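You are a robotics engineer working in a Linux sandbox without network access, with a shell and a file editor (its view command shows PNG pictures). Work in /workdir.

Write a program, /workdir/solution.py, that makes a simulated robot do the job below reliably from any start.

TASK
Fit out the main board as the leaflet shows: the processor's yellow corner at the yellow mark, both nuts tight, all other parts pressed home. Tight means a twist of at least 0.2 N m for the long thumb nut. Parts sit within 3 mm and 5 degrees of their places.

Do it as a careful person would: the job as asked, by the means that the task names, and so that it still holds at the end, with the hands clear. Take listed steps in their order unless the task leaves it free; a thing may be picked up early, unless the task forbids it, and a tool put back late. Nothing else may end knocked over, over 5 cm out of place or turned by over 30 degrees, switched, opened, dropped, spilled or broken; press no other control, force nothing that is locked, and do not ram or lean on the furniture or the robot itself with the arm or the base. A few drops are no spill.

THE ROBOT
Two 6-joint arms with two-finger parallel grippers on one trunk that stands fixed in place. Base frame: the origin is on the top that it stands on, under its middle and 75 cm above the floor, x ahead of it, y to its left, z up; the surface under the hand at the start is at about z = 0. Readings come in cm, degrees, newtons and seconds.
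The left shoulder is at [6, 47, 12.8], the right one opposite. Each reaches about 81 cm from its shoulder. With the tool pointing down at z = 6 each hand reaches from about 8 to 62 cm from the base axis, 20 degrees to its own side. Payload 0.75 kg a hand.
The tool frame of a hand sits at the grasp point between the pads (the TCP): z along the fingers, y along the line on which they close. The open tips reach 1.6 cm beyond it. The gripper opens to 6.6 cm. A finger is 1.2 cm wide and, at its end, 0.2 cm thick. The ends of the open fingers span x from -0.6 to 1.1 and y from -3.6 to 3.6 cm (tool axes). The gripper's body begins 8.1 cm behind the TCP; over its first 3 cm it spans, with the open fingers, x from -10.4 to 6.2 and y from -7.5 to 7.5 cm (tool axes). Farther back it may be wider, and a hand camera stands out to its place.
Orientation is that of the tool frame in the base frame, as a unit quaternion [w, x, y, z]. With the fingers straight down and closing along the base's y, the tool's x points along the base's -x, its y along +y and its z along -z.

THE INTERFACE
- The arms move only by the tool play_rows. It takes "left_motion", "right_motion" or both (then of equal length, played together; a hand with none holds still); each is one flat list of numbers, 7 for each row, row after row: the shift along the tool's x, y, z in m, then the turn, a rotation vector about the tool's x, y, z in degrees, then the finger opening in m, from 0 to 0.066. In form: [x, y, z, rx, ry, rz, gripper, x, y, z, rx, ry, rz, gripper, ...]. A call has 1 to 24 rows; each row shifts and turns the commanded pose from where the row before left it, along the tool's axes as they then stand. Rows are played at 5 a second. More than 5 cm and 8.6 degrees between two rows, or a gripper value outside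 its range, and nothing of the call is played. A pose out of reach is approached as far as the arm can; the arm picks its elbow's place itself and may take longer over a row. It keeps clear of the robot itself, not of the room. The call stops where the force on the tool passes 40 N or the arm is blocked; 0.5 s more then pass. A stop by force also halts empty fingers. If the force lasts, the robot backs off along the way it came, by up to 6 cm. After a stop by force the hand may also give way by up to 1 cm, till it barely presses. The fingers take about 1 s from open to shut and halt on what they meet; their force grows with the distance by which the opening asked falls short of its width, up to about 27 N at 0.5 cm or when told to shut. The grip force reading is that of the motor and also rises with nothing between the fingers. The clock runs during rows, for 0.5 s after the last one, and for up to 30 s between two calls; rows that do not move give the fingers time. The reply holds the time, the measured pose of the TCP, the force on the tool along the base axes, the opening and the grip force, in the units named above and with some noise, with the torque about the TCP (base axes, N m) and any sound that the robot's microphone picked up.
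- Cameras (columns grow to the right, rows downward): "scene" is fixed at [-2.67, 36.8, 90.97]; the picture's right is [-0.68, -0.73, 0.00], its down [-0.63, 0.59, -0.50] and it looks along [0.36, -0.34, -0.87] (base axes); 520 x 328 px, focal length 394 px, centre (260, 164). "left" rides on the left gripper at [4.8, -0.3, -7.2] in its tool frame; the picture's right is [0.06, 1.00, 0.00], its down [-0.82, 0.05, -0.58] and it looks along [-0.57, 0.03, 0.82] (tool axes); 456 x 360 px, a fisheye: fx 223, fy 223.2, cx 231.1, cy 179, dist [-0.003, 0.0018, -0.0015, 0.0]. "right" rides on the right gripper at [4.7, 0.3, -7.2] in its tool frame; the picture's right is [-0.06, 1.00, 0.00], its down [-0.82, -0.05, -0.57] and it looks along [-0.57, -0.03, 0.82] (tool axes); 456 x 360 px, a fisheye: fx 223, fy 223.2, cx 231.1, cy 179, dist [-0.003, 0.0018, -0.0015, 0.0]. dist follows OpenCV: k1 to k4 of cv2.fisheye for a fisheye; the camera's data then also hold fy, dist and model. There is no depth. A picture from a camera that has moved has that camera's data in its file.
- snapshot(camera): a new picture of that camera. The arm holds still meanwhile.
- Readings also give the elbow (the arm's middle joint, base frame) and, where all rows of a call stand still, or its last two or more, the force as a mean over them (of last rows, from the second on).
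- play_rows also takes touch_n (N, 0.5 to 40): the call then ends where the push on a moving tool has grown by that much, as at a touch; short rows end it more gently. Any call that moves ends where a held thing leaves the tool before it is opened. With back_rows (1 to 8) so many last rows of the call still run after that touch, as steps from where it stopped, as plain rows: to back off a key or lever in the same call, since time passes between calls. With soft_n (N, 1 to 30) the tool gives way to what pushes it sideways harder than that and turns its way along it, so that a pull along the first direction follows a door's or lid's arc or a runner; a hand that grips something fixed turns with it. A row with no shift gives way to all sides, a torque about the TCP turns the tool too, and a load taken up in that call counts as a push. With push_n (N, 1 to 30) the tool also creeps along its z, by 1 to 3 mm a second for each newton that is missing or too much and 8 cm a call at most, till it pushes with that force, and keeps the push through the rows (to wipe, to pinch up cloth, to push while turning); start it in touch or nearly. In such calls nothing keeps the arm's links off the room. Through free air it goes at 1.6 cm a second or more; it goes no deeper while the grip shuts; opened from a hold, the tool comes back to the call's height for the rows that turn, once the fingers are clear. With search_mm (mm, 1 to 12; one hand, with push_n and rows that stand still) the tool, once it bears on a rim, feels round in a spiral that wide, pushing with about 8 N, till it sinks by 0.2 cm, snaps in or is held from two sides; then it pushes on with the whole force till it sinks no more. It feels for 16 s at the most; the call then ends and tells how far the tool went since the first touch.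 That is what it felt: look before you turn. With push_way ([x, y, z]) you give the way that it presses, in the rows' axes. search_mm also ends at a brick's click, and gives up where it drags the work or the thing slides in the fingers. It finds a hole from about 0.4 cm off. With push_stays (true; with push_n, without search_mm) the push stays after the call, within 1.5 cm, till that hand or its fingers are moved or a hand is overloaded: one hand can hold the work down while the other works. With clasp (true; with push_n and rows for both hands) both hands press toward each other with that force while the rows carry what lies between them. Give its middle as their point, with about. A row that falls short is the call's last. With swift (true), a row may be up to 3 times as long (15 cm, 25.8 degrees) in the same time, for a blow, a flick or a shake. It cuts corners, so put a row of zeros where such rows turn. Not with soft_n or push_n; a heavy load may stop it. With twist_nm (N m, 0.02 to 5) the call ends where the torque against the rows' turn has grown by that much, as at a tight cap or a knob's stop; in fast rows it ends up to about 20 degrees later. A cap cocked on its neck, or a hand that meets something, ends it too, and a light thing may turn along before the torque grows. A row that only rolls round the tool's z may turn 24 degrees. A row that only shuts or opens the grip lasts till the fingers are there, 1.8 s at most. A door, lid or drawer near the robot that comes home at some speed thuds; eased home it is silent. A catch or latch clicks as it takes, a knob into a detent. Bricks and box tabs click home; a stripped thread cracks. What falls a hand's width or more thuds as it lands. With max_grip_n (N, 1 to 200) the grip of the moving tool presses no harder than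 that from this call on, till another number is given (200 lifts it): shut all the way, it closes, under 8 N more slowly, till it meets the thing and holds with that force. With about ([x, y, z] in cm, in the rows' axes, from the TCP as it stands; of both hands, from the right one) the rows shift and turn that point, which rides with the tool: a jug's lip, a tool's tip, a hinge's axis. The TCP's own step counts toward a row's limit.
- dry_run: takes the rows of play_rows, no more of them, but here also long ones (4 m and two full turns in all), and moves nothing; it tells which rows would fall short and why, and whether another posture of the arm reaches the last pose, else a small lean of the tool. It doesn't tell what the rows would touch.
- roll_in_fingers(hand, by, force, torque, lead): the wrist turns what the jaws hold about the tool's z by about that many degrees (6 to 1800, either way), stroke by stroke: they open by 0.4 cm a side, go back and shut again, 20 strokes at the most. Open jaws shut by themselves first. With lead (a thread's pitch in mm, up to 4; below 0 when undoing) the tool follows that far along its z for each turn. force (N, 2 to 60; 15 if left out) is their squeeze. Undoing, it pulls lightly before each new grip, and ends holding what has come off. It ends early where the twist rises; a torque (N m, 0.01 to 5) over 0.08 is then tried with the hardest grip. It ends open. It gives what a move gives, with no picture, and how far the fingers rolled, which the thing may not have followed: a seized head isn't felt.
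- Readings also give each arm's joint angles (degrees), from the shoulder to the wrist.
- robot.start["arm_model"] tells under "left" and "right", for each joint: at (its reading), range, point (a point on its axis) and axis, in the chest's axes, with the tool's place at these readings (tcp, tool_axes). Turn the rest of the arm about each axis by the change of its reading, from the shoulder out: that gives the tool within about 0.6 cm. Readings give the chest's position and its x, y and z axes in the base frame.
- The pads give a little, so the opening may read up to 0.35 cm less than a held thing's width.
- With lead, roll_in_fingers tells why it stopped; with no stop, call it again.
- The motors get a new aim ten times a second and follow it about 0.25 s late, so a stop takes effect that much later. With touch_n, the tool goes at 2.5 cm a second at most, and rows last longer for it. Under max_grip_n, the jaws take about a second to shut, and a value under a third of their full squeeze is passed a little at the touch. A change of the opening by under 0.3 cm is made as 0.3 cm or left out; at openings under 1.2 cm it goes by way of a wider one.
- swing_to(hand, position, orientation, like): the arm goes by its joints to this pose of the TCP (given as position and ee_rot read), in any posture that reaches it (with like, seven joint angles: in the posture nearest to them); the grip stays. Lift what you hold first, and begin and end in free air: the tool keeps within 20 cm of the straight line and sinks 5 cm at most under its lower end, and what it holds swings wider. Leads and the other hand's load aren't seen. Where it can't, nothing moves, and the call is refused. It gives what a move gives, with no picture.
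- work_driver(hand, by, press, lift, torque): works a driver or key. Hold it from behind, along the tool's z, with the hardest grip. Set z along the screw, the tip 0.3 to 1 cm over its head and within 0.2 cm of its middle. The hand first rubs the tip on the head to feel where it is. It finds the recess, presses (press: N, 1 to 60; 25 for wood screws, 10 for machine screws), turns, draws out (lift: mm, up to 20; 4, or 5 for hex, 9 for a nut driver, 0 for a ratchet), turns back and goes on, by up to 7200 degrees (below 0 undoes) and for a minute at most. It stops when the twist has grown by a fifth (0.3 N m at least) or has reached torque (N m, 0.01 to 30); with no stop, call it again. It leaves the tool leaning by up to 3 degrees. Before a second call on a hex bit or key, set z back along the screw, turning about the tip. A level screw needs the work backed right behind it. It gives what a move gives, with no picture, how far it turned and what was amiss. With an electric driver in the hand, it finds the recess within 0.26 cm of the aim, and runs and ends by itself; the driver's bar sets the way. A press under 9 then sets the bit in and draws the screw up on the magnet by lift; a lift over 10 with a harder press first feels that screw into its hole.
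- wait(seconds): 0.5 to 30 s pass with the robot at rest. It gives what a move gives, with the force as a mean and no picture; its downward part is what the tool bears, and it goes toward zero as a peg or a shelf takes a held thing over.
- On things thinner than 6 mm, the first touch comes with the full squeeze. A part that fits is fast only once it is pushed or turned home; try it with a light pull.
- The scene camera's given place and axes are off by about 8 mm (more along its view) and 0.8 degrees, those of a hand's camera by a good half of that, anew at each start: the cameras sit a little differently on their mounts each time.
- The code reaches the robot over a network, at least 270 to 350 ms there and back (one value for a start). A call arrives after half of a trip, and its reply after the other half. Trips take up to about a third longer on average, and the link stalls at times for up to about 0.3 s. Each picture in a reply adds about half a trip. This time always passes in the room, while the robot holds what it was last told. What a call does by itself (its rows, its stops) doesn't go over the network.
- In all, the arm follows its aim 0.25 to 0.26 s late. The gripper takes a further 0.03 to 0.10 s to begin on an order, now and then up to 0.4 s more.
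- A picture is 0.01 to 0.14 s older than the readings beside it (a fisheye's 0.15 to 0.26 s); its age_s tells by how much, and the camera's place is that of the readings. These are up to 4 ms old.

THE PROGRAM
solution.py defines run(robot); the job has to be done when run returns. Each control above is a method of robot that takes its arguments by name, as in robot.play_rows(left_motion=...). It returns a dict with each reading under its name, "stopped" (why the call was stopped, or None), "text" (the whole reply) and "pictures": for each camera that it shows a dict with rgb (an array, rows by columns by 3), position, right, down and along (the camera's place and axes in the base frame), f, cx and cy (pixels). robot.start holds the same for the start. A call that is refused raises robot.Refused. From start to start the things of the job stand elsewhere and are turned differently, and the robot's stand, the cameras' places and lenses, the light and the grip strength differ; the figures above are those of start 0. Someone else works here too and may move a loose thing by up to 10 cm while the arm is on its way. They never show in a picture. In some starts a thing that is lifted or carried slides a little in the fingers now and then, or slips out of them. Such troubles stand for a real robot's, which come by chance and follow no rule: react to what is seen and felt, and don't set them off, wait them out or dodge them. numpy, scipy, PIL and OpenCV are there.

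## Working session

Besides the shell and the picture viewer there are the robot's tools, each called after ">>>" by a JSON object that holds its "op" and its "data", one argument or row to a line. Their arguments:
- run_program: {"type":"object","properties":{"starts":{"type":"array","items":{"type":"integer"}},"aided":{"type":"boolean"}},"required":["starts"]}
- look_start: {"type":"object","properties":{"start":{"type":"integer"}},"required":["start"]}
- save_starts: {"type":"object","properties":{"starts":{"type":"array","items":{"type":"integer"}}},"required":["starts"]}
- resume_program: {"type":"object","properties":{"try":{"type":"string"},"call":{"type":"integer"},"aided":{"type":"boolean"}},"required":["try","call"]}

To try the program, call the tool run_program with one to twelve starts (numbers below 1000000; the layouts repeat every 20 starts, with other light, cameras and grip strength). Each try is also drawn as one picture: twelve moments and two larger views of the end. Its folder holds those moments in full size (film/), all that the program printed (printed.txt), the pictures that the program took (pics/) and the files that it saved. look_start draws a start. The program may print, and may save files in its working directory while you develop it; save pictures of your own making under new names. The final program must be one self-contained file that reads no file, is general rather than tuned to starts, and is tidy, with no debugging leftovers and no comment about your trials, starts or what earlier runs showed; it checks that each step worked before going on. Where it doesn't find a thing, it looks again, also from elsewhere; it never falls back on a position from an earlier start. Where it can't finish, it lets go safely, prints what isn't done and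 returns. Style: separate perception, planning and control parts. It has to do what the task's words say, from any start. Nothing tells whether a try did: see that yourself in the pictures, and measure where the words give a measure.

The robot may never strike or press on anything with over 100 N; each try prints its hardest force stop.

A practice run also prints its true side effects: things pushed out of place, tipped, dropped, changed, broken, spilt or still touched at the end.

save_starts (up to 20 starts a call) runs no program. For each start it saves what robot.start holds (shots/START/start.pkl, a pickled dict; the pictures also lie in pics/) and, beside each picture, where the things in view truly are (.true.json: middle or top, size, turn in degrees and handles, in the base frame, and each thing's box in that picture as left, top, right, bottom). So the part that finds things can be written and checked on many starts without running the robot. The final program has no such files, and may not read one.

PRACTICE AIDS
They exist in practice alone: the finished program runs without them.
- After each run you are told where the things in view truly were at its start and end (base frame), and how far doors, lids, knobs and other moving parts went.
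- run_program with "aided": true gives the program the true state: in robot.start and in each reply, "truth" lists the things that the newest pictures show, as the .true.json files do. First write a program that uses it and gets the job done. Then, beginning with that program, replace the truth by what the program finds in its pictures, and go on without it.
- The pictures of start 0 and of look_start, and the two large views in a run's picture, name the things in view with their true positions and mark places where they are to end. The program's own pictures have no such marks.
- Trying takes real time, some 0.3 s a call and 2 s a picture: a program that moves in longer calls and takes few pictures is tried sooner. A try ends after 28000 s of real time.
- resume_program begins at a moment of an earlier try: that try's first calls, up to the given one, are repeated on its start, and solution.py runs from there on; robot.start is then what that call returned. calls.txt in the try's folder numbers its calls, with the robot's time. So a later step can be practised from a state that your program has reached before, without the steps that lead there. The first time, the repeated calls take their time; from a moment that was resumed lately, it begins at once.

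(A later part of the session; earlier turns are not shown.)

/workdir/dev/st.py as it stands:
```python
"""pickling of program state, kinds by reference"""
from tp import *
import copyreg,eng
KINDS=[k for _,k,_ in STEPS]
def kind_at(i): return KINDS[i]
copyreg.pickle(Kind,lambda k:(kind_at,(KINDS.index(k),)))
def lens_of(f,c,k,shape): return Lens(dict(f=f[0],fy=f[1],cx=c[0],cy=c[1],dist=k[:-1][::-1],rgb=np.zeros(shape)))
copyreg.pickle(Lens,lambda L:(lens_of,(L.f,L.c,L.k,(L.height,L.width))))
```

```bash
cd /workdir; cat src/t_job.py src/e_calibration.py
```

```text
# ======================================================================================
# The job
# ======================================================================================


def is_near(part, seat, aside, above):
    """Whether a part stands the right way round and no farther than that from its seat."""
    offset = part.middle() - apply(seat, part.kind.middle())
    return np.linalg.norm(offset[:2]) < aside and offset[2] < above and \
        any(angle(inv(seat @ S) @ part.pose) < 12 for S in part.kind.symmetries())


def is_home(part, seat):
    if part.kind in (PROCESSOR, SINK):
        return is_near(part, seat, 0.2, 0.2)
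    return part.fast and is_near(part, seat, 0.45, 0.4)


class Job(Fitter):
    """Works through the leaflet."""

    SETBACKS = 20

    def explore(self):
        self.find_kit()
        views = self.survey()
        self.scene.map_ground(views, self.eyes.calibration.base())
        find_parts(self.scene, self.scene.parts, views, self.rng)
        for part in self.scene.parts:
            if part.pose is None:
                with contextlib.suppress(Trouble):
                    self.locate(part)

    def bring_home(self, part, seat, setbacks):
        planner, pressed = None, False
        for _ in range(16):
            hold = self.hold
            if hold and hold.doubtful:
                self.inspect()
            if not hold:
                self.locate(part)
                if is_home(part, seat):
                    return
                square_up(self.scene, part)
            planner = planner or Planner(self.eyes, self.scene, part, seat, self.rng, setbacks)
            if hold:
                move = planner.onward(hold.side, hold.grasp, hold.misses)
            elif is_near(part, seat, 0.3, part.kind.entry) and (part.kind is NUT or (part.kind.forces and not pressed)):
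                move, pressed = planner.fasten(), True
            else:
                move = planner.fetch(part.pose)
            if move is None:
                if hold:
                    self.let_go()
                part.sure = False
                raise Trouble("there is no way to its seat")
            if move.action == "pick":
                self.pick(part, move)
            elif move.action == "shove":
                self.shove(part, move)
            elif move.action == "stage":
                self.stage(move.site)
            elif move.action == "hand over":
                self.hand_over(move)
            elif move.action == "seat":
                self.put_in(move.site)
                pressed = False
            else:
                self.fasten(part, move)
        raise Trouble("the part does not get nearer to its seat")

    def persist(self, name, action):
        """Tries an action, which is told the number of setbacks so far, till it works; tells whether it did."""
        for setbacks in range(self.SETBACKS):
            try:
                if setbacks:
                    self.recover()
                action(setbacks)
                return True
            except (Trouble, ValueError, self.robot.Refused) as trouble:
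                print(f"{name}: {trouble}")
        return False

    def install(self, name, kind, seat):
        """Does one step; tells whether it is done."""
        seat = shift(seat)
        part = min((p for p in self.scene.parts if p.kind is kind and p.step is None), key=lambda p: (p.pose is None, not p.sure))
        if self.persist(name, lambda setbacks: self.bring_home(part, seat, setbacks)):
            part.pose, part.step = seat, name
        return part.step is not None

    def stand_clear(self):
        if self.hold:
            self.let_go()
        for side in SIDES:
            self.park(side)

    def work(self):
        """Does the steps in their order, as far as they can be done; gives the names of those that are left."""
        left = list(STEPS)
        if self.persist("looking round", lambda _: self.explore()):
            while left and self.install(*left[0]):
                left.pop(0)
        self.persist("standing clear", lambda _: self.stand_clear())
        return [name for name, _, _ in left]


def run(robot):
    left = Job(robot).work()
    print("Not done: " + ", ".join(left) if left else "All parts are in their seats.")
# ======================================================================================
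# Perception: where the hands and their cameras truly are
# ======================================================================================


class Calibration:
    """Maps motor readings to true poses in the kit's frame, and learns that map from pictures.

    Its numbers are the base's place, then for each arm the joints' offsets, their give under load and
    the error of the camera's mount."""

    ARM = np.r_[np.radians([1.0, 0.8, 0.8, 2, 2, 2]), np.radians([0.001, 0.06, 0.12, 0.5, 0.5, 0.01]),
                [0.4] * 3, np.radians([0.5] * 3)]
    SIGMA = np.r_[3, 3, 0.1, np.radians([0.05, 0.05, 3]), ARM, ARM]
    UNMODELLED = np.linalg.inv(spread(0.04, 0.12))

    def __init__(self, chains, mounts):
        self.chains, self.mounts = chains, mounts
        self.stand = np.eye(4)
        self.x = np.zeros(len(self.SIGMA))
        self.covariance = np.diag(self.SIGMA ** 2)
        self.records = []

    def _terms(self, side, x):
        x = self.x if x is None else x
        own = x[6:].reshape(2, -1)[SIDES.index(side)]
        return nudge(self.stand, x[:6]), own[:6], own[6:12], own[12:]

    def base(self):
        return self._terms(SIDES[0], None)[0]

    def tool(self, side, q, x=None):
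        base, offsets, give, _ = self._terms(side, x)
        chain = self.chains[side]
        return base @ chain.forward(q + offsets + give * chain.load(q))

    def mount(self, side, x=None):
        return nudge(self.mounts[side], self._terms(side, x)[3])

    def camera(self, side, q, x=None):
        return self.tool(side, q, x) @ self.mount(side, x)

    def posture(self, side, M):
        """The readings at which the tool truly is at M."""
        base, offsets, give, _ = self._terms(side, None)
        chain = self.chains[side]
        q = chain.inverse(inv(base) @ M) - offsets
        return q - give * chain.load(q)

    def slide(self, D):
        """Moves the robot by D, with all that it has seen."""
        self.stand = D @ self.stand
        self.records = [(side, q, M if q is None else D @ M, W) for side, q, M, W in self.records]

    def _slopes(self, predict):
        """Poses predicted from the present numbers, and how they change with each number."""
        now = predict(self.x)
        slopes = np.zeros(now.shape[:-2] + (6, len(self.x)))
        for k, step in enumerate(np.diag(self.SIGMA) * 1e-3):
            moved = predict(self.x + step)
            W = moved[..., :3, :3] @ np.swapaxes(now[..., :3, :3], -1, -2)
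            slopes[..., :3, k] = (moved[..., :3, 3] - now[..., :3, 3]) / step[k]
            slopes[..., 3:, k] = W[..., [2, 0, 1], [1, 2, 0]] / step[k]
        return now, slopes

    def doubt(self, side, q):
        """Covariance of the camera's predicted pose."""
        J = self._slopes(lambda x: self.camera(side, q, x))[1]
        return J @ self.covariance @ J.T + self.UNMODELLED

    def learn(self, side, q, M, information):
        """Takes in a camera pose seen at readings q, or with q None a camera's pose on its tool."""
        floor = self.UNMODELLED if q is not None else np.linalg.inv(spread(0.02, 0.1))
        self.records.append((side, q, M, np.linalg.solve(np.eye(6) + information @ floor, information)))
        groups = [[r for r in self.records if r[0] == s and (r[1] is None) == fixed] for s in SIDES for fixed in (0, 1)]
        groups = [g for g in groups if g]

        def predict(x):
            return np.concatenate([np.tile(self.mount(g[0][0], x), (len(g), 1, 1)) if g[0][1] is None
                                   else self.camera(g[0][0], np.array([r[1] for r in g]), x) for g in groups])

        for _ in range(2):
            H, b = np.diag(self.SIGMA ** -2), -self.x / self.SIGMA ** 2
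            for (_, _, seen, W), predicted, J in zip(sum(groups, []), *self._slopes(predict)):
                error = difference(seen, predicted)
                if seen is not M:
                    W = W / (1 + error @ W @ error / 15)
                H, b = H + J.T @ W @ J, b + J.T @ W @ error
            self.covariance = np.linalg.inv(H)
            self.x = self.x + self.covariance @ b


def plan_view(view, centre, half, cell, height):
    """The picture as seen from above on a level plane, and where it is valid; rows run along x."""
    ticks = np.arange(-half, half + cell / 2, cell)
    points = np.dstack(np.meshgrid(ticks + centre[0], ticks + centre[1], [height], indexing="ij"))
    pixels = view.project(points)
    return view.sample(pixels), view.shows(pixels), points


def find_kit(view):
    """Rough pose of the kit in the frame of the view's pose, by matching the board's look from above."""
    cell = 0.4
    image, valid, points = plan_view(view, view.pose[:2, 3], 44, cell, BOARD_TOP)
    red = np.log(image[..., 0] + 20)
    valid = valid.astype(np.float32)
    local = cv2.GaussianBlur(red * valid, (0, 0), 12) / (cv2.GaussianBlur(valid, (0, 0), 12) + 1e-3)
    red = np.clip(red - local, -0.5, 0.5) * valid
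    ticks = np.arange(-45, 46) * cell
    eye = np.array([0, 0, 500.0])
    floor = np.dstack(np.meshgrid(ticks, ticks, [BOARD_TOP], indexing="ij")).reshape(-1, 3)
    look = np.log(cast([(KIT, np.eye(4))] + GROUND, eye, unit(floor - eye)).colour[:, 0] + 20).reshape(91, 91)
    near = ((np.abs(floor[:, 0]) < 12) & (np.abs(floor[:, 1]) < 15)).reshape(91, 91)
    look = ((look - cv2.GaussianBlur(look, (0, 0), 12)) * near).astype(np.float32)
    found = []
    for yaw in range(0, 360, 3):
        turned = cv2.warpAffine(look, cv2.getRotationMatrix2D((45, 45), yaw, 1), (91, 91))
        _, score, _, (j, i) = cv2.minMaxLoc(cv2.matchTemplate(red, turned, cv2.TM_CCORR))
        found.append((score, yaw, points[i + 45, j + 45] * [1, 1, 0]))
    _, yaw, place = max(found, key=lambda f: f[0])
    return [pose(turn(Z, yaw + flip), place) for flip in (0, 180)]


def best_shifts(view, solid, M, edges, radius, count):
    """The shifts in the picture, up to radius pixels, at which the model's edges match best."""
    keep = np.linspace(0, len(edges.index) - 1, min(len(edges.index), 500)).astype(int)
    _, pixels, normals = edge_frames(view, solid, M, edges.index[keep])
    stride = max(1.0, radius / 12)
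    smooth = cv2.GaussianBlur(view.rgb, (0, 0), 0.8 * stride)
    shifts = np.dstack(np.meshgrid(*[np.arange(-12, 13) * stride] * 2)).reshape(-1, 2)
    shifts = shifts[np.linalg.norm(shifts, axis=1) <= radius]
    places = pixels[:, None] + shifts
    change = view.sample(places + stride * normals[:, None], smooth) - view.sample(places - stride * normals[:, None], smooth)
    rise = np.einsum("nsc,nc->ns", change, unit(edges.contrast[keep]) @ OPPONENT)
    score = (np.tanh(rise / (0.5 * np.linalg.norm(edges.contrast[keep], axis=1))[:, None]) * view.shows(places)).sum(0)
    best = []
    for _ in range(count):
        best.append(shifts[score.argmax()])
        score[np.linalg.norm(shifts - best[-1], axis=1) < 3 * stride] = -1e9
    return best


def locate_camera(view, solid, covariance, others):
    """Fits the camera's pose to the edges of a solid at the origin, starting from the view's pose and its covariance."""
    guess, eye = view.pose, np.eye(4)
    lever = np.eye(6)
    lever[:3, 3:] = np.cross(guess[:3, 3], np.eye(3)).T
    information = np.linalg.inv(lever @ covariance @ lever.T)
    blur = view.lens.f[0] * np.sqrt(np.trace(covariance[:3, :3]) / guess[2, 3] ** 2 + np.trace(covariance[3:, 3:]))
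    starts, reaches = [eye], (4, 2.5, 2)
    if blur > 5:
        edges = visible_edges(view, solid, eye, others)
        if len(edges.index) < 50:
            return Fit(guess, np.zeros((6, 6)), 0, 0.0)
        middle = view.project(solid.points[edges.index].mean(0))
        starts = [shift(guess[:3, 3]) @ pose(between(view.rays(middle), view.rays(middle + s))) @ shift(-guess[:3, 3])
                  for s in best_shifts(view, solid, eye, edges, min(2.5 * blur, 45), 2)]
        reaches = (14, 10, 10, 7, 7, 5, 4, 3, 2, 2) if blur > 12 else (7, 5, 4, 3, 2, 2)
    best = None
    for start in starts:
        fit = fit_pose([view], solid, start, others, information, reaches, prior=eye)
        if best is None or fit.support > best.support:
            best = fit
        if best.support > 0.6:
            break
    return Fit(inv(best.pose) @ guess, lever.T @ best.information @ lever, best.count, best.support)


def read_pose(reply, side):
    w, x, y, z = reply[side + "_ee_rot"]
    return pose(Rotation.from_quat([x, y, z, w]).as_matrix(), reply[side + "_position"])


def read_camera(picture):
    axes = np.c_[picture["right"], picture["down"], picture["along"]]
    return pose(Rotation.from_matrix(axes).as_matrix(), picture["position"])


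class Eyes:
    """Turns the hands' pictures into views with true poses and even colours, and keeps the calibration up to date."""

    def __init__(self, start, chains):
        pictures = start["pictures"]
        self.lenses = {side: Lens(pictures[side]) for side in SIDES}
        mounts = {side: inv(read_pose(start, side)) @ read_camera(pictures[side]) for side in SIDES}
        self.calibration = Calibration(chains, mounts)
        self.gains = {side: np.ones(3) for side in SIDES}
        self.trims = {side: np.eye(4) for side in SIDES}

    def readings(self, side, picture):
        return self.calibration.chains[side].inverse(read_camera(picture) @ inv(self.calibration.mounts[side]))

    def see_fingers(self, side, picture, opening):
        """Learns from the sight of the empty fingers how the camera sits on the hand."""
        lens = self.lenses[side]
        view = View(np.array(picture["rgb"], np.uint8), lens, self.calibration.mount(side), lens.usable)
        fit = locate_camera(view, Solid(finger_pieces(opening, FINGER[:2]), 0.1), np.linalg.inv(spread(0.3, 0.5)), [])
        if fit.support > 0.45:
            self.calibration.learn(side, None, fit.pose, fit.information)

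    def raw_view(self, side, picture, opening):
        lens, mount = self.lenses[side], self.calibration.mount(side)
        coarse = lens.grid[::2, ::2]
        hits = cast([(Solid(finger_pieces(opening), 100), np.eye(4))], mount[:3, 3], coarse.reshape(-1, 3) @ mount[:3, :3].T)
        fingers = cv2.resize((hits.body == 0).reshape(coarse.shape[:2]).astype(np.uint8), (lens.width, lens.height))
        free = lens.usable & (cv2.dilate(fingers, np.ones((7, 7))) == 0)
        return View(np.array(picture["rgb"], np.uint8), lens, self.calibration.camera(side, self.readings(side, picture)), free)

    def find_stand(self, side, picture, opening):
        """Looks for the kit with nothing known of its place; tells whether it was found."""
        calibration, found = self.calibration, []
        calibration.stand = np.eye(4)
        for kit in find_kit(self.raw_view(side, picture, opening)):
            calibration.stand = inv(kit)
            view = self.raw_view(side, picture, opening)
            found.append((locate_camera(view, KIT, calibration.doubt(side, self.readings(side, picture)), GROUND), inv(kit)))
        fit, calibration.stand = max(found, key=lambda f: f[0].support)
        return fit.support > 0.5 and fit.count > 300

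    def board_shift(self, side, picture, opening, bodies):
        """How the board has been pushed about on its mat, if a picture shows that it has."""
        view = self.raw_view(side, picture, opening)
        if view.distance(BOARD_TOP * Z) > 24:
            return None
        stay, move = (fit_pose([view], BOARD, np.eye(4), bodies + GROUND, spread([cm, cm, 0.02], [0.05, 0.05, 4 * cm]), reaches)
                      for cm, reaches in ((0.003, (2,)), (0.2, (10, 8, 6, 4, 3, 2, 2))))
        if move.count > 420 and move.support > max(stay.support + 0.1, 0.5):
            return pose(turn(Z, np.degrees(rotvec(move.pose)[2])), move.pose[:3, 3] * [1, 1, 0])
        return None

    def develop(self, side, picture, opening, kit, bodies, learn=True):
        """The view that a picture gives; bodies are the parts that may hide the kit."""
        calibration, q = self.calibration, self.readings(side, picture)
        view = self.raw_view(side, picture, opening)
        fit = locate_camera(view, kit, calibration.doubt(side, q), bodies + GROUND)
        view.located = fit.support > 0.45 and fit.count > 150
        if view.located:
            if learn:
                calibration.learn(side, q, fit.pose, fit.information)
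            model, W = calibration.camera(side, q), np.linalg.inv(calibration.doubt(side, q))
            view.pose = nudge(model, np.linalg.solve(W + fit.information, fit.information @ difference(fit.pose, model)))
        self.trims[side] = view.pose @ inv(calibration.camera(side, q))
        self.balance(side, view, [(kit, np.eye(4))] + bodies + GROUND)
        return view

    def balance(self, side, view, bodies):
        """Scales the picture's colours so that mat, table and board have their known ones."""
        rays, seen = view.lens.grid[::7, ::7][view.free[::7, ::7]], view.rgb[::7, ::7][view.free[::7, ::7]]
        rays = rays @ view.pose[:3, :3].T
        hits = cast(bodies, view.pose[:3, 3], rays)
        places = view.pose[:3, 3] + rays * hits.depth[:, None]
        usable = (hits.normal[:, 2] > 0.9) & (np.abs(places[:, :2] - [-6, 0]) < [24, 37]).all(1) & (seen.max(1) < 253)
        for surfaces in ([MAT], [MAT, TABLE, LAMINATE]):
            chosen = usable & (hits.colour[:, None] == np.array(surfaces)).all(2).any(1)
            if chosen.sum() > 120:
                self.gains[side] = np.median(hits.colour[chosen] / (seen[chosen] + 0.5), axis=0)
                break
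        view.gain = self.gains[side].astype(np.float32)

    def tool(self, side, q):
        return self.trims[side] @ self.calibration.tool(side, q)

    def posture(self, side, M):
        return self.calibration.posture(side, inv(self.trims[side]) @ M)
```

```bash
cd /workdir; cat /tmp/f.sh; cat dev/lg.sh; /tmp/f.sh 029_start27 425 535 | cut -c1-210 | head -130
```

```text
#!/bin/bash
/workdir/dev/lg.sh $1 $2 $3 | grep -v -E "torque|closed|fingers |twist False|^ wr<" | sed -E 's/\[[-. 0-9]+\|[-. 0-9]+\] (w |T)/\1/; s/ yaw [-0-9]+\/[-0-9]+//; s/np\.|array//g' | cut -c1-130
#!/bin/bash
# usage: lg.sh RUN FROMCALL TOCALL [all]   (compact log)
f=$(ls -d /workdir/runs/$1*|head -1)/log.txt
python3 - "$f" "${2:-0}" "${3:-99999}" "$4" <<'P'
import sys,re
f,a,b,al=sys.argv[1],int(sys.argv[2]),int(sys.argv[3]),sys.argv[4]; n=0
for l in open(f):
    l=l.rstrip(); m=re.match(r'(?: > (?:locate )?|!! |   \[|   glide |   trim |STEP.* call )(\d+)',l)
    if m: n=int(m.group(1))
    if not a<=n<=b or l.startswith('CHECK') or (not al and re.match('   (trim|glide)',l)) or l.startswith('  at '): continue
    for x,y in ((r'stopped in row \d+ \(\w+ hand\): ',''),('play_rows ',''),(r"'\w+_motion': \d+(, )?",''),('located True ',''),('True sup ',''),("'",''),(r' t [\d.]+ \d\d:.*',''),(r'(?<![\d])0\.(\d)',r'.\1'),(r'-\.00?\b','0'),(r'\.00?\b(?!\d)',''),(' +',' '),('located False','noloc'),('True True','ok'),('T err','T'),(r'\{\} ',''),('wriggled to','wr>'),('wriggle from','wr<'),(' False$',''),('the part ','')):
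        l=re.sub(x,y,l) if x!=r'\.00?\b(?!\d)' else re.sub(r'(?<=\d)\.0\b(?!\d)','',l).replace(' .00',' 0').replace('[.00','[0')
    print(l[:150])
P
 twist True q6 -108 [-.1 -.12 2.7 ] w 2.22 -.09 T[.05 .01 -.05] tilt 0/0
 [461] {twist_nm: .2} the held thing left the tool; SYNC
 BOARD moved [-.04 .09 0 | .0 .0 .2]
 confirm ok T[.05 -.08 -.13] tilt 0/0
 > 464 faste l w2.4 t0 c.1
 confirm ok T[.01 -.06 -.11] tilt 0/1
 [474] {twist_nm: .2} the held thing left the tool; SYNC
 confirm ok T[.16 -.13 -.13] tilt 0/0
 > 477 faste l w2.4 t0 c.1
 confirm ok T[.10 -.13 -.04] tilt 0/0
 twist True q6 -87 [1.41 1.17 3.12] w .0 .0 T[.15 -.19 -.05] tilt 0/0
 confirm ok T[.16 -.17 -.13] tilt 0/0
 > 506 faste l w2.4 t0 c.1
 confirm ok T[.14 -.14 -.05] tilt 0/0
 twist True q6 -20 [-.79 .46 2.9 ] w 1.9 -.5 T[-.15 .11 -.05] tilt 0/0
 BOARD moved [.65 -.51 0 | .0 .0 -1.8]
 confirm ok T[-.53 .51 -.12] tilt 0/0
STEP 11 second nut call 532
 > 532 pick r w2.4 t35lo c3.3
 confirm ok T[.01 .48 .03] tilt 80/80
```

```bash
cd /workdir; cat dev/h.py | head -220
```

```text
"""harness: logging proxy, checkpoints"""
from st import *
import eng, traceback, resource
LOG=open('log.txt','a',buffering=1)
def log(*a): print(*a,file=LOG)
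CUR={}
class Proxy:
    def __init__(s,robot,n=0): s.r=robot; s.n=n; s.start=robot.start; s.Refused=robot.Refused; s.t=0
    def __getattr__(s,name):
        f=getattr(s.r,name)
        def g(**k):
            t0=time.time(); r=f(**k); CUR[name]=CUR.get(name,0)+time.time()-t0; s.n+=1; s.truth=r.get('truth') or getattr(s,'truth',None); s.last=r; s.t=r.get('time_s',s.t)
            o={a:(len(b)//7 if a.endswith('motion') else b) for a,b in k.items() if a!='push_way'}
            extra=[l for l in r['text'].split('\n') if l.strip() and 'joints allow' not in l and not l.startswith('stopped') and not any(l.startswith(p) for p in ('time_s','left_','right_','chest','stops so far','stopped in'))] if name!='snapshot' else []
            if extra or r.get('stopped') or 'push_n' in k: log(f'   [{s.n}] {name} {o} {(r.get("stopped") or "").replace("the commanded pose is now the measured one","SYNC")} ',' / '.join(extra)[:400])
            return r
        return g
def checkpoint(W,name,**extra):
    r=W.robot; W.robot=None
    for a in W.arms.values(): a.robot=None; a.reply={k:v for k,v in a.reply.items() if k not in('pictures',)}
    pickle.dump((W,r.n,extra),open(f'cp_{name}.pkl','wb')); log('CHECKPOINT',name,'call',r.n)
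    W.robot=r
    for a in W.arms.values(): a.robot=r
def restore(robot,path):
    W,n,extra=pickle.load(open(path,'rb')); W.robot=Proxy(robot,n)
    for a in W.arms.values(): a.robot=W.robot
    return W,extra
def desc(m):
    T=m.site@m.grasp.poses[0]; return f"{m.action[:5]} {m.side[0]} w{m.grasp.widths[0]:.1f} t{np.degrees(np.arccos(min(1,-T[2,2]))):.0f}{'lo' if T[2,0]<-0.2 else ''} c{m.cost:.1f}"+(f" @{m.site[0,3]:.1f},{m.site[1,3]:.1f} up{m.site[2,:3].round(1).tolist()}" if m.action in('stage','shove') else '')
def fmt(d): return '[%.2f %.2f %.2f | %.1f %.1f %.1f]'%(*d[:3],*np.degrees(d[3:]))
SHOTS=[]
def shot(W,view,part,label):
    SHOTS.append((overlay(view,[(part.kind.solid,part.pose)],W.scene.surroundings(part),2,part.middle(),75 if part.kind.solid.radius<4.5 else 130)[::1],label))
    ims=[cv2.resize(i,(300,300),interpolation=cv2.INTER_AREA) for i,_ in SHOTS[-1:]]; im=ims[0].copy(); cv2.putText(im,f'{W.robot.n} {label}',(3,13),0,0.45,(255,0,0),1)
    os.makedirs('shots',exist_ok=True); cv2.imwrite(f'shots/{W.robot.n:04d}.png',im[...,::-1]); SHOTS.clear()
_look=Body.look
def look2(self,side):
    v=_look(self,side); CUR['view']=v; CUR['W']=self; return v
Body.look=look2
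_confirm=eng.confirm
def tr(W,part):
    T=getattr(W.robot,'truth',None)
    if not T or 'o' not in CUR: return ''
    T=T['things'] if isinstance(T,dict) else T
    c=[t for t in T if KIND.get(NAMES.get(t['name'])) is part.kind]
    if not c: return 'T-'
    t=min(c,key=lambda t:np.linalg.norm(np.array(t['centre'])-CUR['o']-part.middle())); d=part.middle()-np.array(t['centre'])+CUR['o']
    return 'T err[%.2f %.2f %.2f] yaw %d/%.0f tilt %d/%.0f'%(*d,t['yaw'],np.degrees(np.arctan2(part.pose[1,0],part.pose[0,0])),t['tilt'],np.degrees(np.arccos(min(1,part.pose[2,2]))))
START=int(os.getcwd().split('start')[-1]) if 'start' in os.getcwd() else 0
CUR['o']=np.array([37.5,3+{4:-5,5:-5,12:-10,14:-10,17:-10,19:-10,18:10}.get(START%20,0),0])
def dump(tag,scene,part,view,**k):
    os.makedirs('data',exist_ok=True); T=getattr(CUR['W'].robot,'truth',None)
    pickle.dump(dict(view=view,poses=[p.pose for p in scene.parts],i=scene.parts.index(part),truth=T,o=CUR['o'],**k),open(f"data/{CUR['W'].robot.n:04d}_{tag}.pkl",'wb'))
def confirm2(scene,part,view):
    dump('confirm',scene,part,view); M=part.pose; r=_confirm(scene,part,view); log('  confirm',r,part.sure,'located',view.located,fmt(difference(part.pose,M)),tr(CUR['W'],part)); shot(CUR['W'],view,part,'confirm'); return r
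eng.confirm=confirm=confirm2
Hold.update0=Hold.update
def update2(self,views,bodies,tool):
    W=CUR['W']
    if self.part.kind is BEEPER and len(views)==1: log('  beeper',f'w {W.arms[self.side].width:.2f}',tr(W,self.part)); shot(W,views[-1],self.part,'held'); return True
    dump('held',W.scene,self.part,views,tool=tool,grasp=self.grasp,cov=self.covariance,hands=[(W.arms[s].width,W.tool(s)) for s in SIDES]); r=Hold.update0(self,views,bodies,tool)
    log(f'  held{len(views)} {r} m',' '.join('%.2f'%m for m in self.merits),'' if all(v.located for v in views) else 'noloc',fmt(self.change) if r else fmt(self.slip) if len(self.merits)>1 else '',f'w {W.arms[self.side].width:.2f}',tr(W,self.part)); shot(W,views[-1],self.part,'held'); return r
Hold.update=update2
_glide=Body.glide
def glide2(self,side,M,*a,**k):
    _glide(self,side,M,*a,**k); log(f'   glide {self.robot.n} err',fmt(difference(self.tool(side),M)),'F',self.arms[side].reply[side+'_force'])
Body.glide=glide2

def observe(W,side,target,label,n=1,dist=13,half=2.5,taken=None):
    taken=[] if taken is None else taken; ims=[]
    for i in range(n):
        g=viewpoint(W.eyes,W.room(),side,W.arms[side].q,np.array(target,float),dist,taken,W.rng,-0.5,2.0)
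        W.swing(side,g); v=W.look(side); taken.append(unit(v.pose[:3,3]-target)); snap(W,v,target,label,half)
def snap(W,v,target,label,half=2.5):
    im=np.clip(look(v,target,half,300),0,255).astype(np.uint8); cv2.putText(im,f'{W.robot.n} {label}',(3,13),0,0.45,(255,0,0),1)
    os.makedirs('shots',exist_ok=True); cv2.imwrite(f'shots/{W.robot.n:04d}.png',im[...,::-1])

def wrap(cls,name,before=None,after=None):
    f=getattr(cls,name)
    def g(self,*a,**k):
        if before: before(self,*a,**k)
        r=f(self,*a,**k)
        if after: after(self,r,*a,**k)
        return r
    setattr(cls,name,g)
for _n in ('onward','pick','fasten','shove'): wrap(Planner,_n,None,lambda P,m,*a:(log(' >',CUR['W'].robot.n,desc(m) if m else 'NO MOVE'),CUR.update(site=m.site) if m else 0))
def _held(): W=CUR['W']; return fmt(difference(W.hold.carried(W.tool(W.hold.side)),CUR['site'])) if W.hold else ''
def _tip(A): return (apply(CUR['W'].tool(A.side),TIP)-CUR['site'][:3,3]).round(2)
wrap(Fitter,"wriggle",lambda W,s,*a:log('   wriggle from',_held()),lambda W,r,s,*a:log('   wriggled to',_held(),W.arms[W.hold.side].snapped))
wrap(Arm,'torque',None,lambda A,r:log('   torque %.2f q6 %.0f w %.2f'%(r,np.degrees(A.q[5]),A.width),tr(CUR['W'],CUR['part'])))
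wrap(Arm,'bear',None,lambda A,r,g,f:log('   bore',f,'to',_held() or _tip(A),A.snapped))
wrap(Arm,'twist',None,lambda A,r,*a,**k:log('   twist',r,'q6 %.0f'%np.degrees(A.q[5]),_tip(A),'w',A.width,A.reply[A.side+'_ft_torque'][2],tr(CUR['W'],CUR['part'])))
wrap(Body,'trim',None,lambda W,r,side,grip,goal,*a:log('   trim',W.robot.n,fmt(difference(W.tool(side)@inv(grip),goal))))
wrap(Job,'bring_home',lambda W,p,*a:CUR.update(part=p,W=W))
wrap(Body,'locate',lambda W,p:None if p.sure else log(' > locate',W.robot.n,p.place),lambda W,r,p:log('  at',p.middle().round(2),'up',p.pose[2,:3].round(2),p.sure))
wrap(Hands,'close_on',lambda W,side,*a:CUR.update(t0=W.tool(side)),lambda W,r,side,p,g:log('   closed',fmt(difference(CUR['t0'],p.pose@g.poses[0])),'then',fmt(difference(W.tool(side),CUR['t0']))))
_al=eng.align_to_fingers
def al2(view,tool,*a):
    f=_al(view,tool,*a); log('   fingers %.2f n %d'%(f.match,f.count),fmt(difference(f.pose,tool))); return f
eng.align_to_fingers=al2
wrap(Hands,'inspect',lambda W:log(' >',W.robot.n,'inspect'))
wrap(Scene,'slide',lambda S,D:log('   BOARD moved',fmt(difference(inv(D),np.eye(4)))))
_follow=Arm.follow
def follow2(A,path,*a,**k):
    q0=A.q.copy(); r=_follow(A,path,*a,**k)
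    if r:
        with open('follow.pkl','ab') as f: pickle.dump((A.robot.n,A.side,q0,np.array(path[-2:]),A.aim.copy(),A.q.copy(),A.bias.copy(),A.chain.load(A.q)),f)
    return r
Arm.follow=follow2
eng.print=lambda *a:log('!!',CUR['W'].robot.n,*a)
_fp=eng.find_parts
def fp2(scene,parts,views,rng,*a):
    if len(parts)>1: pickle.dump(views,open('views.pkl','wb'))
    _fp(scene,parts,views,rng,*a)
    if len(parts)==1: p=parts[0]; log('   find',len(views),'views',None if p.pose is None else (p.middle().round(2),p.pose[2,:3].round(2),p.sure,tr(CUR['W'],p)))
eng.find_parts=fp2
def steps(W,names=None,first=0):
    for i,(n,k,s) in enumerate(STEPS):
        if i<first or (names and i not in names): continue
        log('STEP',i,n,'call',W.robot.n,'t',W.robot.t,time.strftime('%H:%M:%S'),'rss %d cpu %.0f rows %.0f snap %.0f'%(resource.getrusage(0).ru_maxrss/1024,time.process_time(),CUR.get('play_rows',0),CUR.get('snapshot',0))); checkpoint(W,str(i))
        if not W.install(n,k,s):
            log('FAILED',n); break
def guarded(f):
    def run(robot):
        try: f(robot)
        except Exception: log(traceback.format_exc())
    return run
```

```bash
cd /workdir; dev/lg.sh 029_start27 395 535 all | sed -E 's/ yaw [-0-9]+\/[-0-9]+//' | cut -c1-140 | head -150
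```

```text
 trim 399 [-.08 .05 -.19 | -.1 .5 .1]
 twist False q6 166 [-.1 .07 2.55] w 2.34 .06 T[.05 .01 -.45] tilt 0/0
 twist False q6 -166 [ .01 -.09 2.88] w 3.34 -.01 T[.05 .01 -.45] tilt 0/0
 twist False q6 166 [ .03 -.04 2.83] w 2.35 .08 T[.05 .01 -.35] tilt 0/0
 twist False q6 -166 [ .06 -.14 2.98] w 3.34 -.02 T[.05 .01 -.35] tilt 0/0
 trim 410 [.05 -.13 .23 | -.2 .4 .2]
 trim 411 [-.01 -.01 -.19 | .1 .4 .1]
 twist False q6 166 [-.02 .01 2.5 ] w 2.22 .05 T[.05 .01 -.25] tilt 0/0
 twist False q6 -166 [ .11 -.18 3.06] w 3.33 -.02 T[.05 .01 -.25] tilt 0/0
 trim 417 [.11 -.18 .31 | .2 .3 .1]
 trim 418 [.06 -.14 .30 | .3 .4 .0]
 trim 419 [.06 0 .19 | .7 .5 .2]
 twist False q6 166 [-.04 .02 2.88] w 2.37 .05 T[.05 .01 -.15] tilt 0/0
 twist False q6 -166 [ .12 -.15 3.28] w 3.36 -.04 T[.05 .01 -.15] tilt 0/0
 glide 425 err [-.09 .10 -.11 | .5 .6 .1] F [14.3, -18.9, 1.2]
 twist False q6 166 [ .06 -.06 2.58] w 2.22 .08 T[.05 .01 -.05] tilt 0/0
 twist False q6 -166 [ .15 -.21 3. ] w 3.33 -.03 T[.05 .01 -.05] tilt 0/0
 trim 431 [-.08 .11 -.04 | .6 .7 .1]
 [432] {twist_nm: .2} the torque grew by the amount asked; SYNC
 twist True q6 -108 [-.1 -.12 2.7 ] w 2.22 -.09 T[.05 .01 -.05] tilt 0/0
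 torque .08 q6 -103 w 2.22 T[.05 .01 -.05] tilt 0/0
 torque .07 q6 -99 w 2.22 T[.05 .01 -.05] tilt 0/0
 torque .06 q6 -94 w 2.22 T[.05 .01 -.05] tilt 0/0
 torque .10 q6 -89 w 2.22 T[.05 .01 -.05] tilt 0/0
 torque .05 q6 -84 w 2.22 T[.05 .01 -.05] tilt 0/0
 torque .07 q6 -79 w 2.22 T[.05 .01 -.05] tilt 0/0
 torque .07 q6 -74 w 2.22 T[.05 .01 -.05] tilt 0/0
 torque .09 q6 -69 w 2.22 T[.05 .01 -.05] tilt 0/0
 torque .06 q6 -65 w 2.22 T[.05 .01 -.05] tilt 0/0
 torque .09 q6 -60 w 2.22 T[.05 .01 -.05] tilt 0/0
 torque .09 q6 -55 w 2.22 T[.05 .01 -.05] tilt 0/0
 torque .11 q6 -50 w 2.22 T[.05 .01 -.05] tilt 0/0
 torque .09 q6 -45 w 2.22 T[.05 .01 -.05] tilt 0/0
 torque .05 q6 -40 w 2.22 T[.05 .01 -.05] tilt 0/0
 torque .07 q6 -36 w 2.22 T[.05 .01 -.05] tilt 0/0
 torque .08 q6 -31 w 2.22 T[.05 .01 -.05] tilt 0/0
 glide 450 err [.14 -.20 1.28 | -1.2 -1.2 .1] F [-12.9, 16.4, -3]
 glide 451 err [-.05 -.03 .27 | -.2 -.1 .3] F [-6.6, 7.8, .0]
 trim 452 [.10 .01 .11 | .1 -.4 .2]
 twist False q6 -166 [ .19 -.1 3.61] w 3.33 -.02 T[.05 .01 -.05] tilt 0/0
 glide 454 err [.15 -.01 .83 | -.6 -.7 .4] F [15.6, -19.4, 1]
 glide 455 err [.01 0 .52 | -.3 -.5 .4] F [-3.1, 3.6, 1.3]
 glide 456 err [.03 -.10 .52 | -.4 -.4 .3] F [-11.3, 14.6, -2]
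 glide 457 err [.15 -.01 .22 | -.1 -.1 .2] F [-1.8, .8, 3.5]
 trim 458 [0 -.02 .20 | -.2 .2 .4]
 trim 459 [.01 -.03 .23 | -.2 .2 .3]
 [461] {twist_nm: .2} the held thing left the tool; SYNC
 twist False q6 84 [-1.2 -1.26 3.46] w .0 -.02 T[.05 -.09 -.05] tilt 0/0
 glide 463 err [.09 -.08 .86 | -.7 -.7 -.1] F [-13, 16.3, -5.7]
 BOARD moved [-.04 .09 0 | .0 .0 .2]
 confirm ok [-.01 0 -.08 | -.3 .4 -2.7] T[.05 -.08 -.13] tilt 0/0
 > 464 faste l w2.4 t0 c.1
 confirm ok [-.04 .04 .02 | .4 .1 -1.2] T[.01 -.06 -.11] tilt 0/1
 glide 467 err [.13 -.10 .89 | -.8 -.7 -.1] F [.9, -1.3, 5.9]
 glide 468 err [0 .06 .33 | -.1 -.2 -.1] F [-.9, .6, 3.8]
 glide 469 err [.06 -.02 .26 | -.2 -.4 0] F [.8, -1.1, 4.7]
 glide 470 err [-.07 -.08 .19 | -.2 .1 .1] F [-1.8, 1.7, 4.2]
 twist False q6 -166 [ .19 -.21 3.74] w 3.3 -.02 T[.05 -.09 -.05] tilt 0/0
 glide 473 err [-.04 .01 -.15 | .0 .1 -.2] F [2.7, -3.3, 4.1]
 [474] {twist_nm: .2} the held thing left the tool; SYNC
 twist False q6 -75 [1.51 1.04 2.93] w .0 -.01 T[.15 -.19 -.05] tilt 0/0
 glide 476 err [.11 -.06 1.10 | -.7 -.7 .3] F [2.4, -3.6, -5.8]
 confirm ok [.03 .06 -.08 | 0 -.5 -4] T[.16 -.13 -.13] tilt 0/0
 > 477 faste l w2.4 t0 c.1
 confirm ok [-.08 .01 .09 | .4 .7 -1.9] T[.10 -.13 -.04] tilt 0/0
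 glide 481 err [-.13 .05 .29 | .1 .1 .2] F [-1.2, 1, 1.7]
 glide 482 err [0 -.02 .43 | -.1 -.4 .6] F [.6, -2.2, 4.6]
 glide 483 err [-.03 .06 -.13 | -.2 -.2 .3] F [2.6, -4.6, 3.4]
 twist False q6 -166 [ .05 -.14 3.41] w 3.3 -.04 T[.15 -.19 -.05] tilt 0/0
 glide 486 err [.07 .03 .16 | -.1 -.2 .2] F [-12.6, 14.7, -2.9]
 [487] {twist_nm: .2} the torque grew by the amount asked; SYNC
 twist True q6 -87 [1.41 1.17 3.12] w .0 .0 T[.15 -.19 -.05] tilt 0/0
 torque -.01 q6 -82 w 0 T[.15 -.19 -.05] tilt 0/0
 torque .03 q6 -77 w 0 T[.15 -.19 -.05] tilt 0/0
 torque -.01 q6 -72 w 0 T[.15 -.19 -.05] tilt 0/0
 torque -.03 q6 -66 w 0 T[.15 -.19 -.05] tilt 0/0
 torque .02 q6 -61 w 0 T[.15 -.19 -.05] tilt 0/0
 torque .08 q6 -56 w 0 T[.15 -.19 -.05] tilt 0/0
 torque .04 q6 -51 w 0 T[.15 -.19 -.05] tilt 0/0
 torque -.01 q6 -45 w 0 T[.15 -.19 -.05] tilt 0/0
 torque .04 q6 -40 w 0 T[.15 -.19 -.05] tilt 0/0
 torque .02 q6 -35 w 0 T[.15 -.19 -.05] tilt 0/0
 torque .04 q6 -29 w 0 T[.15 -.19 -.05] tilt 0/0
 torque .03 q6 -24 w 0 T[.15 -.19 -.05] tilt 0/0
 torque .04 q6 -18 w 0 T[.15 -.19 -.05] tilt 0/0
 torque .04 q6 -13 w 0 T[.15 -.19 -.05] tilt 0/0
 torque .04 q6 -8 w 0 T[.15 -.19 -.05] tilt 0/0
 torque .02 q6 -3 w 0 T[.15 -.19 -.05] tilt 0/0
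 glide 505 err [-.21 -.41 1.00 | -1.1 -1 -.3] F [-.1, .7, -5.9]
 confirm ok [.02 .02 -.08 | -.2 0 -3.2] T[.16 -.17 -.13] tilt 0/0
 > 506 faste l w2.4 t0 c.1
 confirm ok [-.03 .03 .08 | .0 0 -2.3] T[.14 -.14 -.05] tilt 0/0
 glide 509 err [-.15 .01 -.31 | .1 -.2 -.1] F [1.8, -4.5, 3.8]
 glide 510 err [.02 .01 .15 | .1 -.1 .1] F [-4, 4.7, 2.9]
 glide 511 err [.03 -.10 .08 | .1 -.3 .3] F [-3, 4.2, 1.9]
 trim 512 [-.40 -.13 -.27 | .4 .0 -.2]
 trim 513 [-.28 -.22 .15 | .8 -1 -.3]
 twist False q6 -166 [-.26 -.21 2.79] w 3.3 -.03 T[.15 -.19 -.05] tilt 0/0
 glide 515 err [.08 .10 .54 | -.5 -.4 .4] F [1.7, -2.5, -4.7]
 glide 516 err [-.39 -.43 .54 | -.6 -.7 -.4] F [-9.1, 12.5, -.1]
 glide 517 err [-.24 -.19 .75 | -.6 -.5 -.1] F [1.5, -3.6, -6.6]
 glide 518 err [-.54 -.55 .19 | -.1 -.5 -.7] F [-7.7, 11.5, -1.4]
 glide 519 err [-.13 -.06 .32 | -.1 .1 .2] F [2.3, -2.8, 4.8]
 glide 520 err [.02 .03 -.02 | .2 .0 .2] F [-5.3, 6.6, 1.8]
 [521] {twist_nm: .2} the torque grew by the amount asked; SYNC
 twist True q6 -20 [-.79 .46 2.9 ] w 1.9 -.5 T[-.15 .11 -.05] tilt 0/0
 torque .11 q6 -18 w 1.82 T[-.15 .11 -.05] tilt 0/0
 torque .10 q6 -15 w 1.78 T[-.25 .21 -.05] tilt 0/0
 torque .09 q6 -13 w 1.73 T[-.35 .31 -.05] tilt 0/0
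 torque .01 q6 -9 w 1.66 T[-.45 .41 -.05] tilt 0/0
 torque .21 q6 -7 w 1.63 T[-.45 .41 -.05] tilt 0/0
 torque .09 q6 -5 w 1.58 T[-.45 .41 -.05] tilt 0/0
 torque .21 q6 -3 w 1.57 T[-.55 .51 -.05] tilt 0/0
 torque .40 q6 -2 w 1.57 T[-.55 .51 -.05] tilt 0/0
 glide 531 err [.14 .03 .65 | -.4 -.6 2.9] F [2.3, -3.4, -6.1]
 BOARD moved [.65 -.51 0 | .0 .0 -1.8]
 confirm ok [.02 -.01 -.07 | -.3 .1 -3.1] T[-.53 .51 -.12] tilt 0/0
STEP 11 second nut call 532
 > 532 pick r w2.4 t35lo c3.3
 confirm ok [-.01 -.01 .01 | .7 -1 -.2] T[.01 .48 .03] tilt 80/80
```

```bash
cd /workdir; grep -n -i "nut" src/b_models.py src/k_grasps.py src/l_plan.py src/h_tracking.py src/g_finding.py | cut -c1-220; grep -l roll_in_fingers runs/*/calls.txt | head; grep -h -A3 "roll_in_fingers" runs/*/log.txt | cut -c1-330 | head -30; ls dev | tr '\n' ' '
```

```text
src/b_models.py:178:def nut():
src/b_models.py:194:PROCESSOR, BEEPER, SINK, NUT, MEMORY, YELLOW_PLUG = processor(), beeper(), heat_sink(), nut(), memory(), plug(YELLOW)
src/b_models.py:208:    ("first nut", NUT, (2.25, 0.51, 4.4)),
src/b_models.py:209:    ("second nut", NUT, (2.25, -9.49, 4.4)),
src/k_grasps.py:6:NUT_GRIP = 2.75
src/l_plan.py:95:        if self.kind is NUT:
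src/l_plan.py:200:        """How to reach the part in its seat: round a nut's head, or with both fingertips spread along the top of any other."""
src/l_plan.py:203:        if kind is NUT:
src/l_plan.py:204:            ways = touches([NUT_GRIP * Z], yaws, [0], 2.4)
src/l_plan.py:207:        costs = np.array([self.site_costs(side, [self.seat], ways, kind is not NUT)[0, 0] for side in SIDES]) + ways.costs
runs/018_start1/calls.txt
   [105] roll_in_fingers {'hand': 'left', 'by': 1800, 'force': 15, 'torque': 0.3, 'lead': 1.0} the force on the tool changed by as much as was asked; SYNC  fingers rolled: 171.0 / strokes: 3
   rolled to [-0.40 0.15 4.18 | 1.9 -3.4 -160.6] [ 12.8 -15.2   4.1]
   [107] roll_in_fingers {'hand': 'left', 'by': 1800, 'force': 15, 'torque': 0.3, 'lead': 1.0} the jaws are shut, and hold nothing  fingers rolled: 0.0 / strokes: 0
   rolled to [-0.46 0.16 3.63 | 1.8 -3.4 -160.6] [ 15.6 -19.    4.2]
   [109] roll_in_fingers {'hand': 'left', 'by': 1800, 'force': 15, 'torque': 0.3, 'lead': 1.0} the jaws are shut, and hold nothing  fingers rolled: 0.0 / strokes: 0
   rolled to [-0.49 0.19 3.40 | 1.8 -3.4 -160.6] [ 15.2 -19.    3.4]
   [111] roll_in_fingers {'hand': 'left', 'by': 1800, 'force': 15, 'torque': 0.3, 'lead': 1.0} the jaws are shut, and hold nothing  fingers rolled: 0.0 / strokes: 0
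   rolled to [-0.56 0.22 3.12 | 1.8 -3.4 -160.6] [ 15.4 -19.4   3.3]
   glide 114 err [-0.09 0.02 -0.10 | -0.1 0.2 -0.1] F [-14.1  18.7  -6.4]
  confirm False False located True [0.00 0.00 0.00 | 0.0 0.0 0.0] T err[-0.56 0.30 2.43] yaw 162/79 tilt 0/3
__pycache__ ba.py base.py bd.py boardP.pkl boardfit.py cal.py census.py ed.py eng.py exp1.py fing.py fix.py fix2.py fix3.py fl.py found.pkl found1.pkl fr.py fr2.py full.py h.py kfit.py kfit2.py lg.sh mk.py other.pkl p1.py p2.py p3.py p4.py part.py partobs.pkl parts.py ph.py pick_shots.py px.pkl redo.py ref.pkl self.pkl sh.py sheet.py show.py st.py sum.py survey5.py sv0.pkl sv1.pkl sv12.pkl sv14.pkl sv18.pkl sv3.pkl sv4.pkl sv7.pkl sv9.pkl t1.py t10.py t11.py t12.py t2.py t20.py t21.py t22.py t23.py t24.py t25.py t26.py t3.py t30.py t31.py t32.py t33.py t34.py t34s.py t35.py t35s.py t36.py t37.py t38.py t38s.py t4.py t40.py t41.py t42.py t5.py t50.py t51.py t52.py t53.py t54.py t55.py t56.py t57.py t58.py t59.py t6.py t7.py t8.py t9.py tc.py tf.py tp.py tpl.py tw.py ws.py wz.py 
```

```bash
cd /workdir; cat dev/tw.py; ls runs/029_start27/pics | sed -n '1,3p;150,156p'; cat dev/sh.py
```

```text
import sys,glob,re
for d in sorted(glob.glob(f'/workdir/runs/{sys.argv[1]}_start*')):
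    out=[]
    for l in open(d+'/log.txt'):
        if l.startswith('STEP 1') and 'nut' in l: out.append('\n   N')
        if (m:=re.match(r' > \d+ (seat|faste) (\w) w(2\.4|1\.4)',l)) and out and out[-1]!='X': out.append(m.group(1)[0].upper()+m.group(2))
        if l.startswith('STEP 12'): break
        if l.startswith('   wriggled') and out: out.append('w%.0f'%(100*float(l.split('[')[1].split()[2])))
        if l.startswith('   twist'):
            v=[float(x) for x in l.split('[')[1].split(']')[0].split()]; q=int(l.split()[3])
            out.append(('<' if q<-160 and 'False' in l else '>')+'%d'%round(100*(v[2]-2.75))+('!' if 'True' in l else '')+('(%d)'%(100*(v[0]**2+v[1]**2)**.5) if v[0]**2+v[1]**2>.09 else ''))
        if l.startswith('   torque'): out.append('t'+l.split()[1].lstrip('0'))
    print(d[-2:],' '.join(out))
000_left.json
000_left.png
000_right.json
281_left.png
285_left.json
285_left.png
286_right.json
286_right.png
289_left.json
289_left.png
import sys,glob,cv2
from show import grid
ims=[]
for a in sys.argv[1:]:
    run,ns=a.split(':'); d=glob.glob(f'/workdir/runs/{run}*')[0]; fs=sorted(glob.glob(d+'/shots/*.png'))
    for n in ns.split(','):
        if '-' in n: lo,hi=map(int,n.split('-')); sel=[f for f in fs if lo<=int(f[-8:-4])<=hi]
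        else: sel=[min(fs,key=lambda f:abs(int(f[-8:-4])-int(n)))]
        ims+=[cv2.imread(f)[...,::-1].copy() for f in sel]
grid(ims[:20],min(5,len(ims)),'a',labels=['']*99); print(len(ims))
```

```bash
cd /workdir; sed -n 176,195p src/b_models.py; sed -n 1,45p src/k_grasps.py; cd dev; python3 tw.py 029 | sed -E 's/( t-?\.[0-9]+){4,} (t-?\.[0-9]+)/ t..\2/g' | cut -c1-330; python3 sh.py 029_start27:463,466,476,531
```

```text
def nut():
    pieces = [disc(0, 0, 2.4, 2.6, 3.7, BRASS, 24), disc(0, 0, 1.37, 0, 2.6, BRASS, 24), disc(0, 0, 0.6, -0.001, 3.701, (60, 45, 20), 10)]
    return Kind(Solid(pieces), BRASS, [((0, 0, 3.15), X, 2.4), ((0, 0, 1.5), X, 1.37)], 24, 1.0, (), [(2.5, y, 0.8) for y in (-17.5, -22.7)])


def fan():
    pieces = [box(0, 0, 5.4, 5.4, 0, 1.48, BLACK), disc(0, 0, 1.6, 0.1, 1.49, WHITE)]
    return Kind(Solid(pieces, 0.2), BLACK, [((0, 0, 0.85), X, 5.4)], 4, 0.4)


def memory():
    pieces = [box(0, 0, 0.72, 13.25, 0.65, 3.3, BLUE), box(0, 0, 0.15, 13.0, 0, 0.65, GOLD), box(0, -4.21, 0.74, 3.04, 1.8, 3.31, WHITE)]
    grips = [((0, y, 2.5), X, 0.72) for y in (-3, 0, 3)] + [((0, y, 1.65), Z, 3.3) for y in (-3, 0, 3)]
    return Kind(Solid(pieces, 0.3), BLUE, grips, 1, 0.65, (14, 21, 28), [(x, -25, 1.0) for x in (-9.5, -14.1)])


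PROCESSOR, BEEPER, SINK, NUT, MEMORY, YELLOW_PLUG = processor(), beeper(), heat_sink(), nut(), memory(), plug(YELLOW)

# ======================================================================================
# Planning: ways to hold a part
# ======================================================================================

LEEWAY, SCANT = 0.8, 0.45
NUT_GRIP = 2.75
NEAR_TIPS = HAND_GRADES <= 3
PAD = np.array([(x, 0, TIP[2] - back) for x in np.linspace(-0.05, 0.75, 5) for back in np.arange(0.05, 1.5, 0.15)])


@dataclass
class Grasps:
    """Poses of the tool in a part's frame, with the widths between the fingers and what each grasp costs."""
    poses: np.ndarray
    widths: np.ndarray
    costs: np.ndarray

    def __len__(self):
        return len(self.widths)

    def __getitem__(self, index):
        return Grasps(self.poses[index], self.widths[index], self.costs[index])

    def openings(self, leeway=LEEWAY):
        return np.minimum(self.widths + leeway, WIDEST)

    def turned(self, symmetries):
        """These grasps for each of the part's symmetries, one after the other."""
        count = len(symmetries)
        return Grasps((symmetries[:, None] @ self.poses).reshape(-1, 4, 4), np.tile(self.widths, count), np.tile(self.costs, count))


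def clearances(solid, points):
    flat = points.reshape(-1, 3)
    return np.concatenate([solid.clearance(flat[k:k + 20000]) for k in range(0, len(flat), 20000)]).reshape(points.shape[:-1])


def pad_contact(solid, poses, widths, pad=PAD, dent=0.1):
    """The share of the worse pad that lies on the part."""
    pads = pad + np.multiply.outer(np.outer(widths / 2 - dent, [-1, 1]), Y)[:, :, None]
    points = np.einsum("nij,nspj->nspi", poses[:, :3, :3], pads) + poses[:, None, None, :3, 3]
    return (clearances(solid, points) < 0.03).mean(2).min(1)


@functools.cache
21 
   N Sl w61 >0 <5 >3 <68 >-16 <53 >-10 <12 >9 <47 >10 <39 >-17! t.36 
   N Sr w56 >1 <19 >18 <38 >-8 <17 >16 <28 >0 <44 >1 <57(35) >4! t.34
22 
   N Sl w60 >78 <-23 >-26 <-7 >-11 <-6 >-15 <-29 >-16 <1 >-2 <25 >20! t.38 
   N Sr Sr w51 >-9 <24 >-14 <-6 >-7 <5 >-2 <7 >5! t..t.10 t-0.00 t..t.03 t-0.00 t.02 <27 >-10 <64(30) >4 <57 >24! t.41
23 
   N Sl Sl w64 >52 <17 >69 Sl w52 >-16 <39(32) >-2 <18(39) >11 <25 >7 <17 >14 <3(31) >-1 <44 >13! t.38 
   N Sr w60 >-4 <34 >12 <55 >-24 <28(37) >3 <28 >-4 <57(32) >-21 <55(37) >-1! t.36
25 
   N Sr w61 >3 <27 >-18 <-19 >-16 <24 >-7 <27 >1 <54 >6 <60 >-7! t.31 t.38 
   N Sr w65 >6 <15 >15 <12 >15 <32 >-21 <-9 >-7 <8 >9 <32 >4! t.31 t.35
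26 
   N Sl w111 w108 Sl w75 w71 Sl w64 >-3 <17 >15 <22 >-12 <19(32) >13 <41 >-14 <75(42) >14 <97(43) >146(32) Fl <-6 >-11! t.32 
   N Sr w72 >31! t..t.04 <41 >8 <33(32) >18 <57 >14 <57 >22! t..t.03 <27 >9 <42 >11 <70 >7 <61(32) >33(180) Fr <35 >21(189) Fr <29 >27(180) Fr <10 >33(141) Fr <29 >47(177) Fr <13 >20! t.56
27 
   N Sl w69 >9 <49 >-20 <13 >8 <23 >-25 <31 >13 <53 >-17 <25 >-5! t..t.08 <86 >71(174) Fl <99 >18(183) Fl <66 >37!(183) t-0.01 t.03 t-0.01 t-0.03 t.02 t.08 t.04 t-0.01 t..t.02 Fl <4(33) >15!(91) t..t.40 
   N Sr w56 >25 <-3 >-7 <-6 >-8 <1 >0 <-12 >-14 <-30 >4 <-7 >-6! t..t.05 t-0.01 t-0.02 t..t.00 <54 >20! t.38
28 
   N Sl w52 >69 <38 >-8 <30 >6 <54(35) >-13 <44 >6 <52(42) >7 <44 >-9! t..t.10 <68 >18! t.35 
   N Sr w42 >-21 <-18 >-20 <-11 >-10 <9 >4 <8 >5 <19 >16 <28 >4! t.32 t.34
29 
   N Sl w66 >33 <42 >40(30) <55 >27 Sl w65 >75 <-2 >2 <-1 >7 <11 >19 <8 >8 <25 >2 <29 >3! t.27 t.31 t.38 
   N Sr w51 w49 >-11 <1 >-3 <-14 >-16 <-14 >-13 <15 >10 <21 >1 <23 >5! t.34
31 
   N Sl w74 w70 Sl w76 w67 Sl w72 w64 Sl w64 >1 <49 >-4 <24 >-19 <3 >-4 <1 >-2 <21 >-1 <-7 >-2! t..t.07 Fl <18 >18! t.42 
   N Sr Sr w54 >-6 <40 >-16 <4 >3 <36 >-19 <32 >3 <38 >2 <61 >6! t.33
33 
   N Sl w69 >13 <10 >6 <15 >12 <16 >31! t.05 t.02 t.02 t.05 t-0.00 t.03 t.04 t.04 t.04 t-0.01 t..t.05 <39 >13 <95 >-9 <57(34) >5 <68 >39(80) Fl <12 >8! t.39 
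   N Sr w56 >23 <31 >50 <41 >14 <39 >-12 <15 >8 <54 >-28 <38 >-9 <34 >-13 <60 >-12! t.32 t.34
34 
35 
   N Sl w61 >67! t..t.04 t-0.00 t.08 t.07 <71 >33 <90 >5 <102 >10 <78 >15 <70 >18 <96 >12 <69 >39! t.32 t.40 
   N Sr Sr w51 >-8 <10 >6 <41 >-1 <44 >0 <46 >-13 <54 >-16 <37 >5! t.36
4
```

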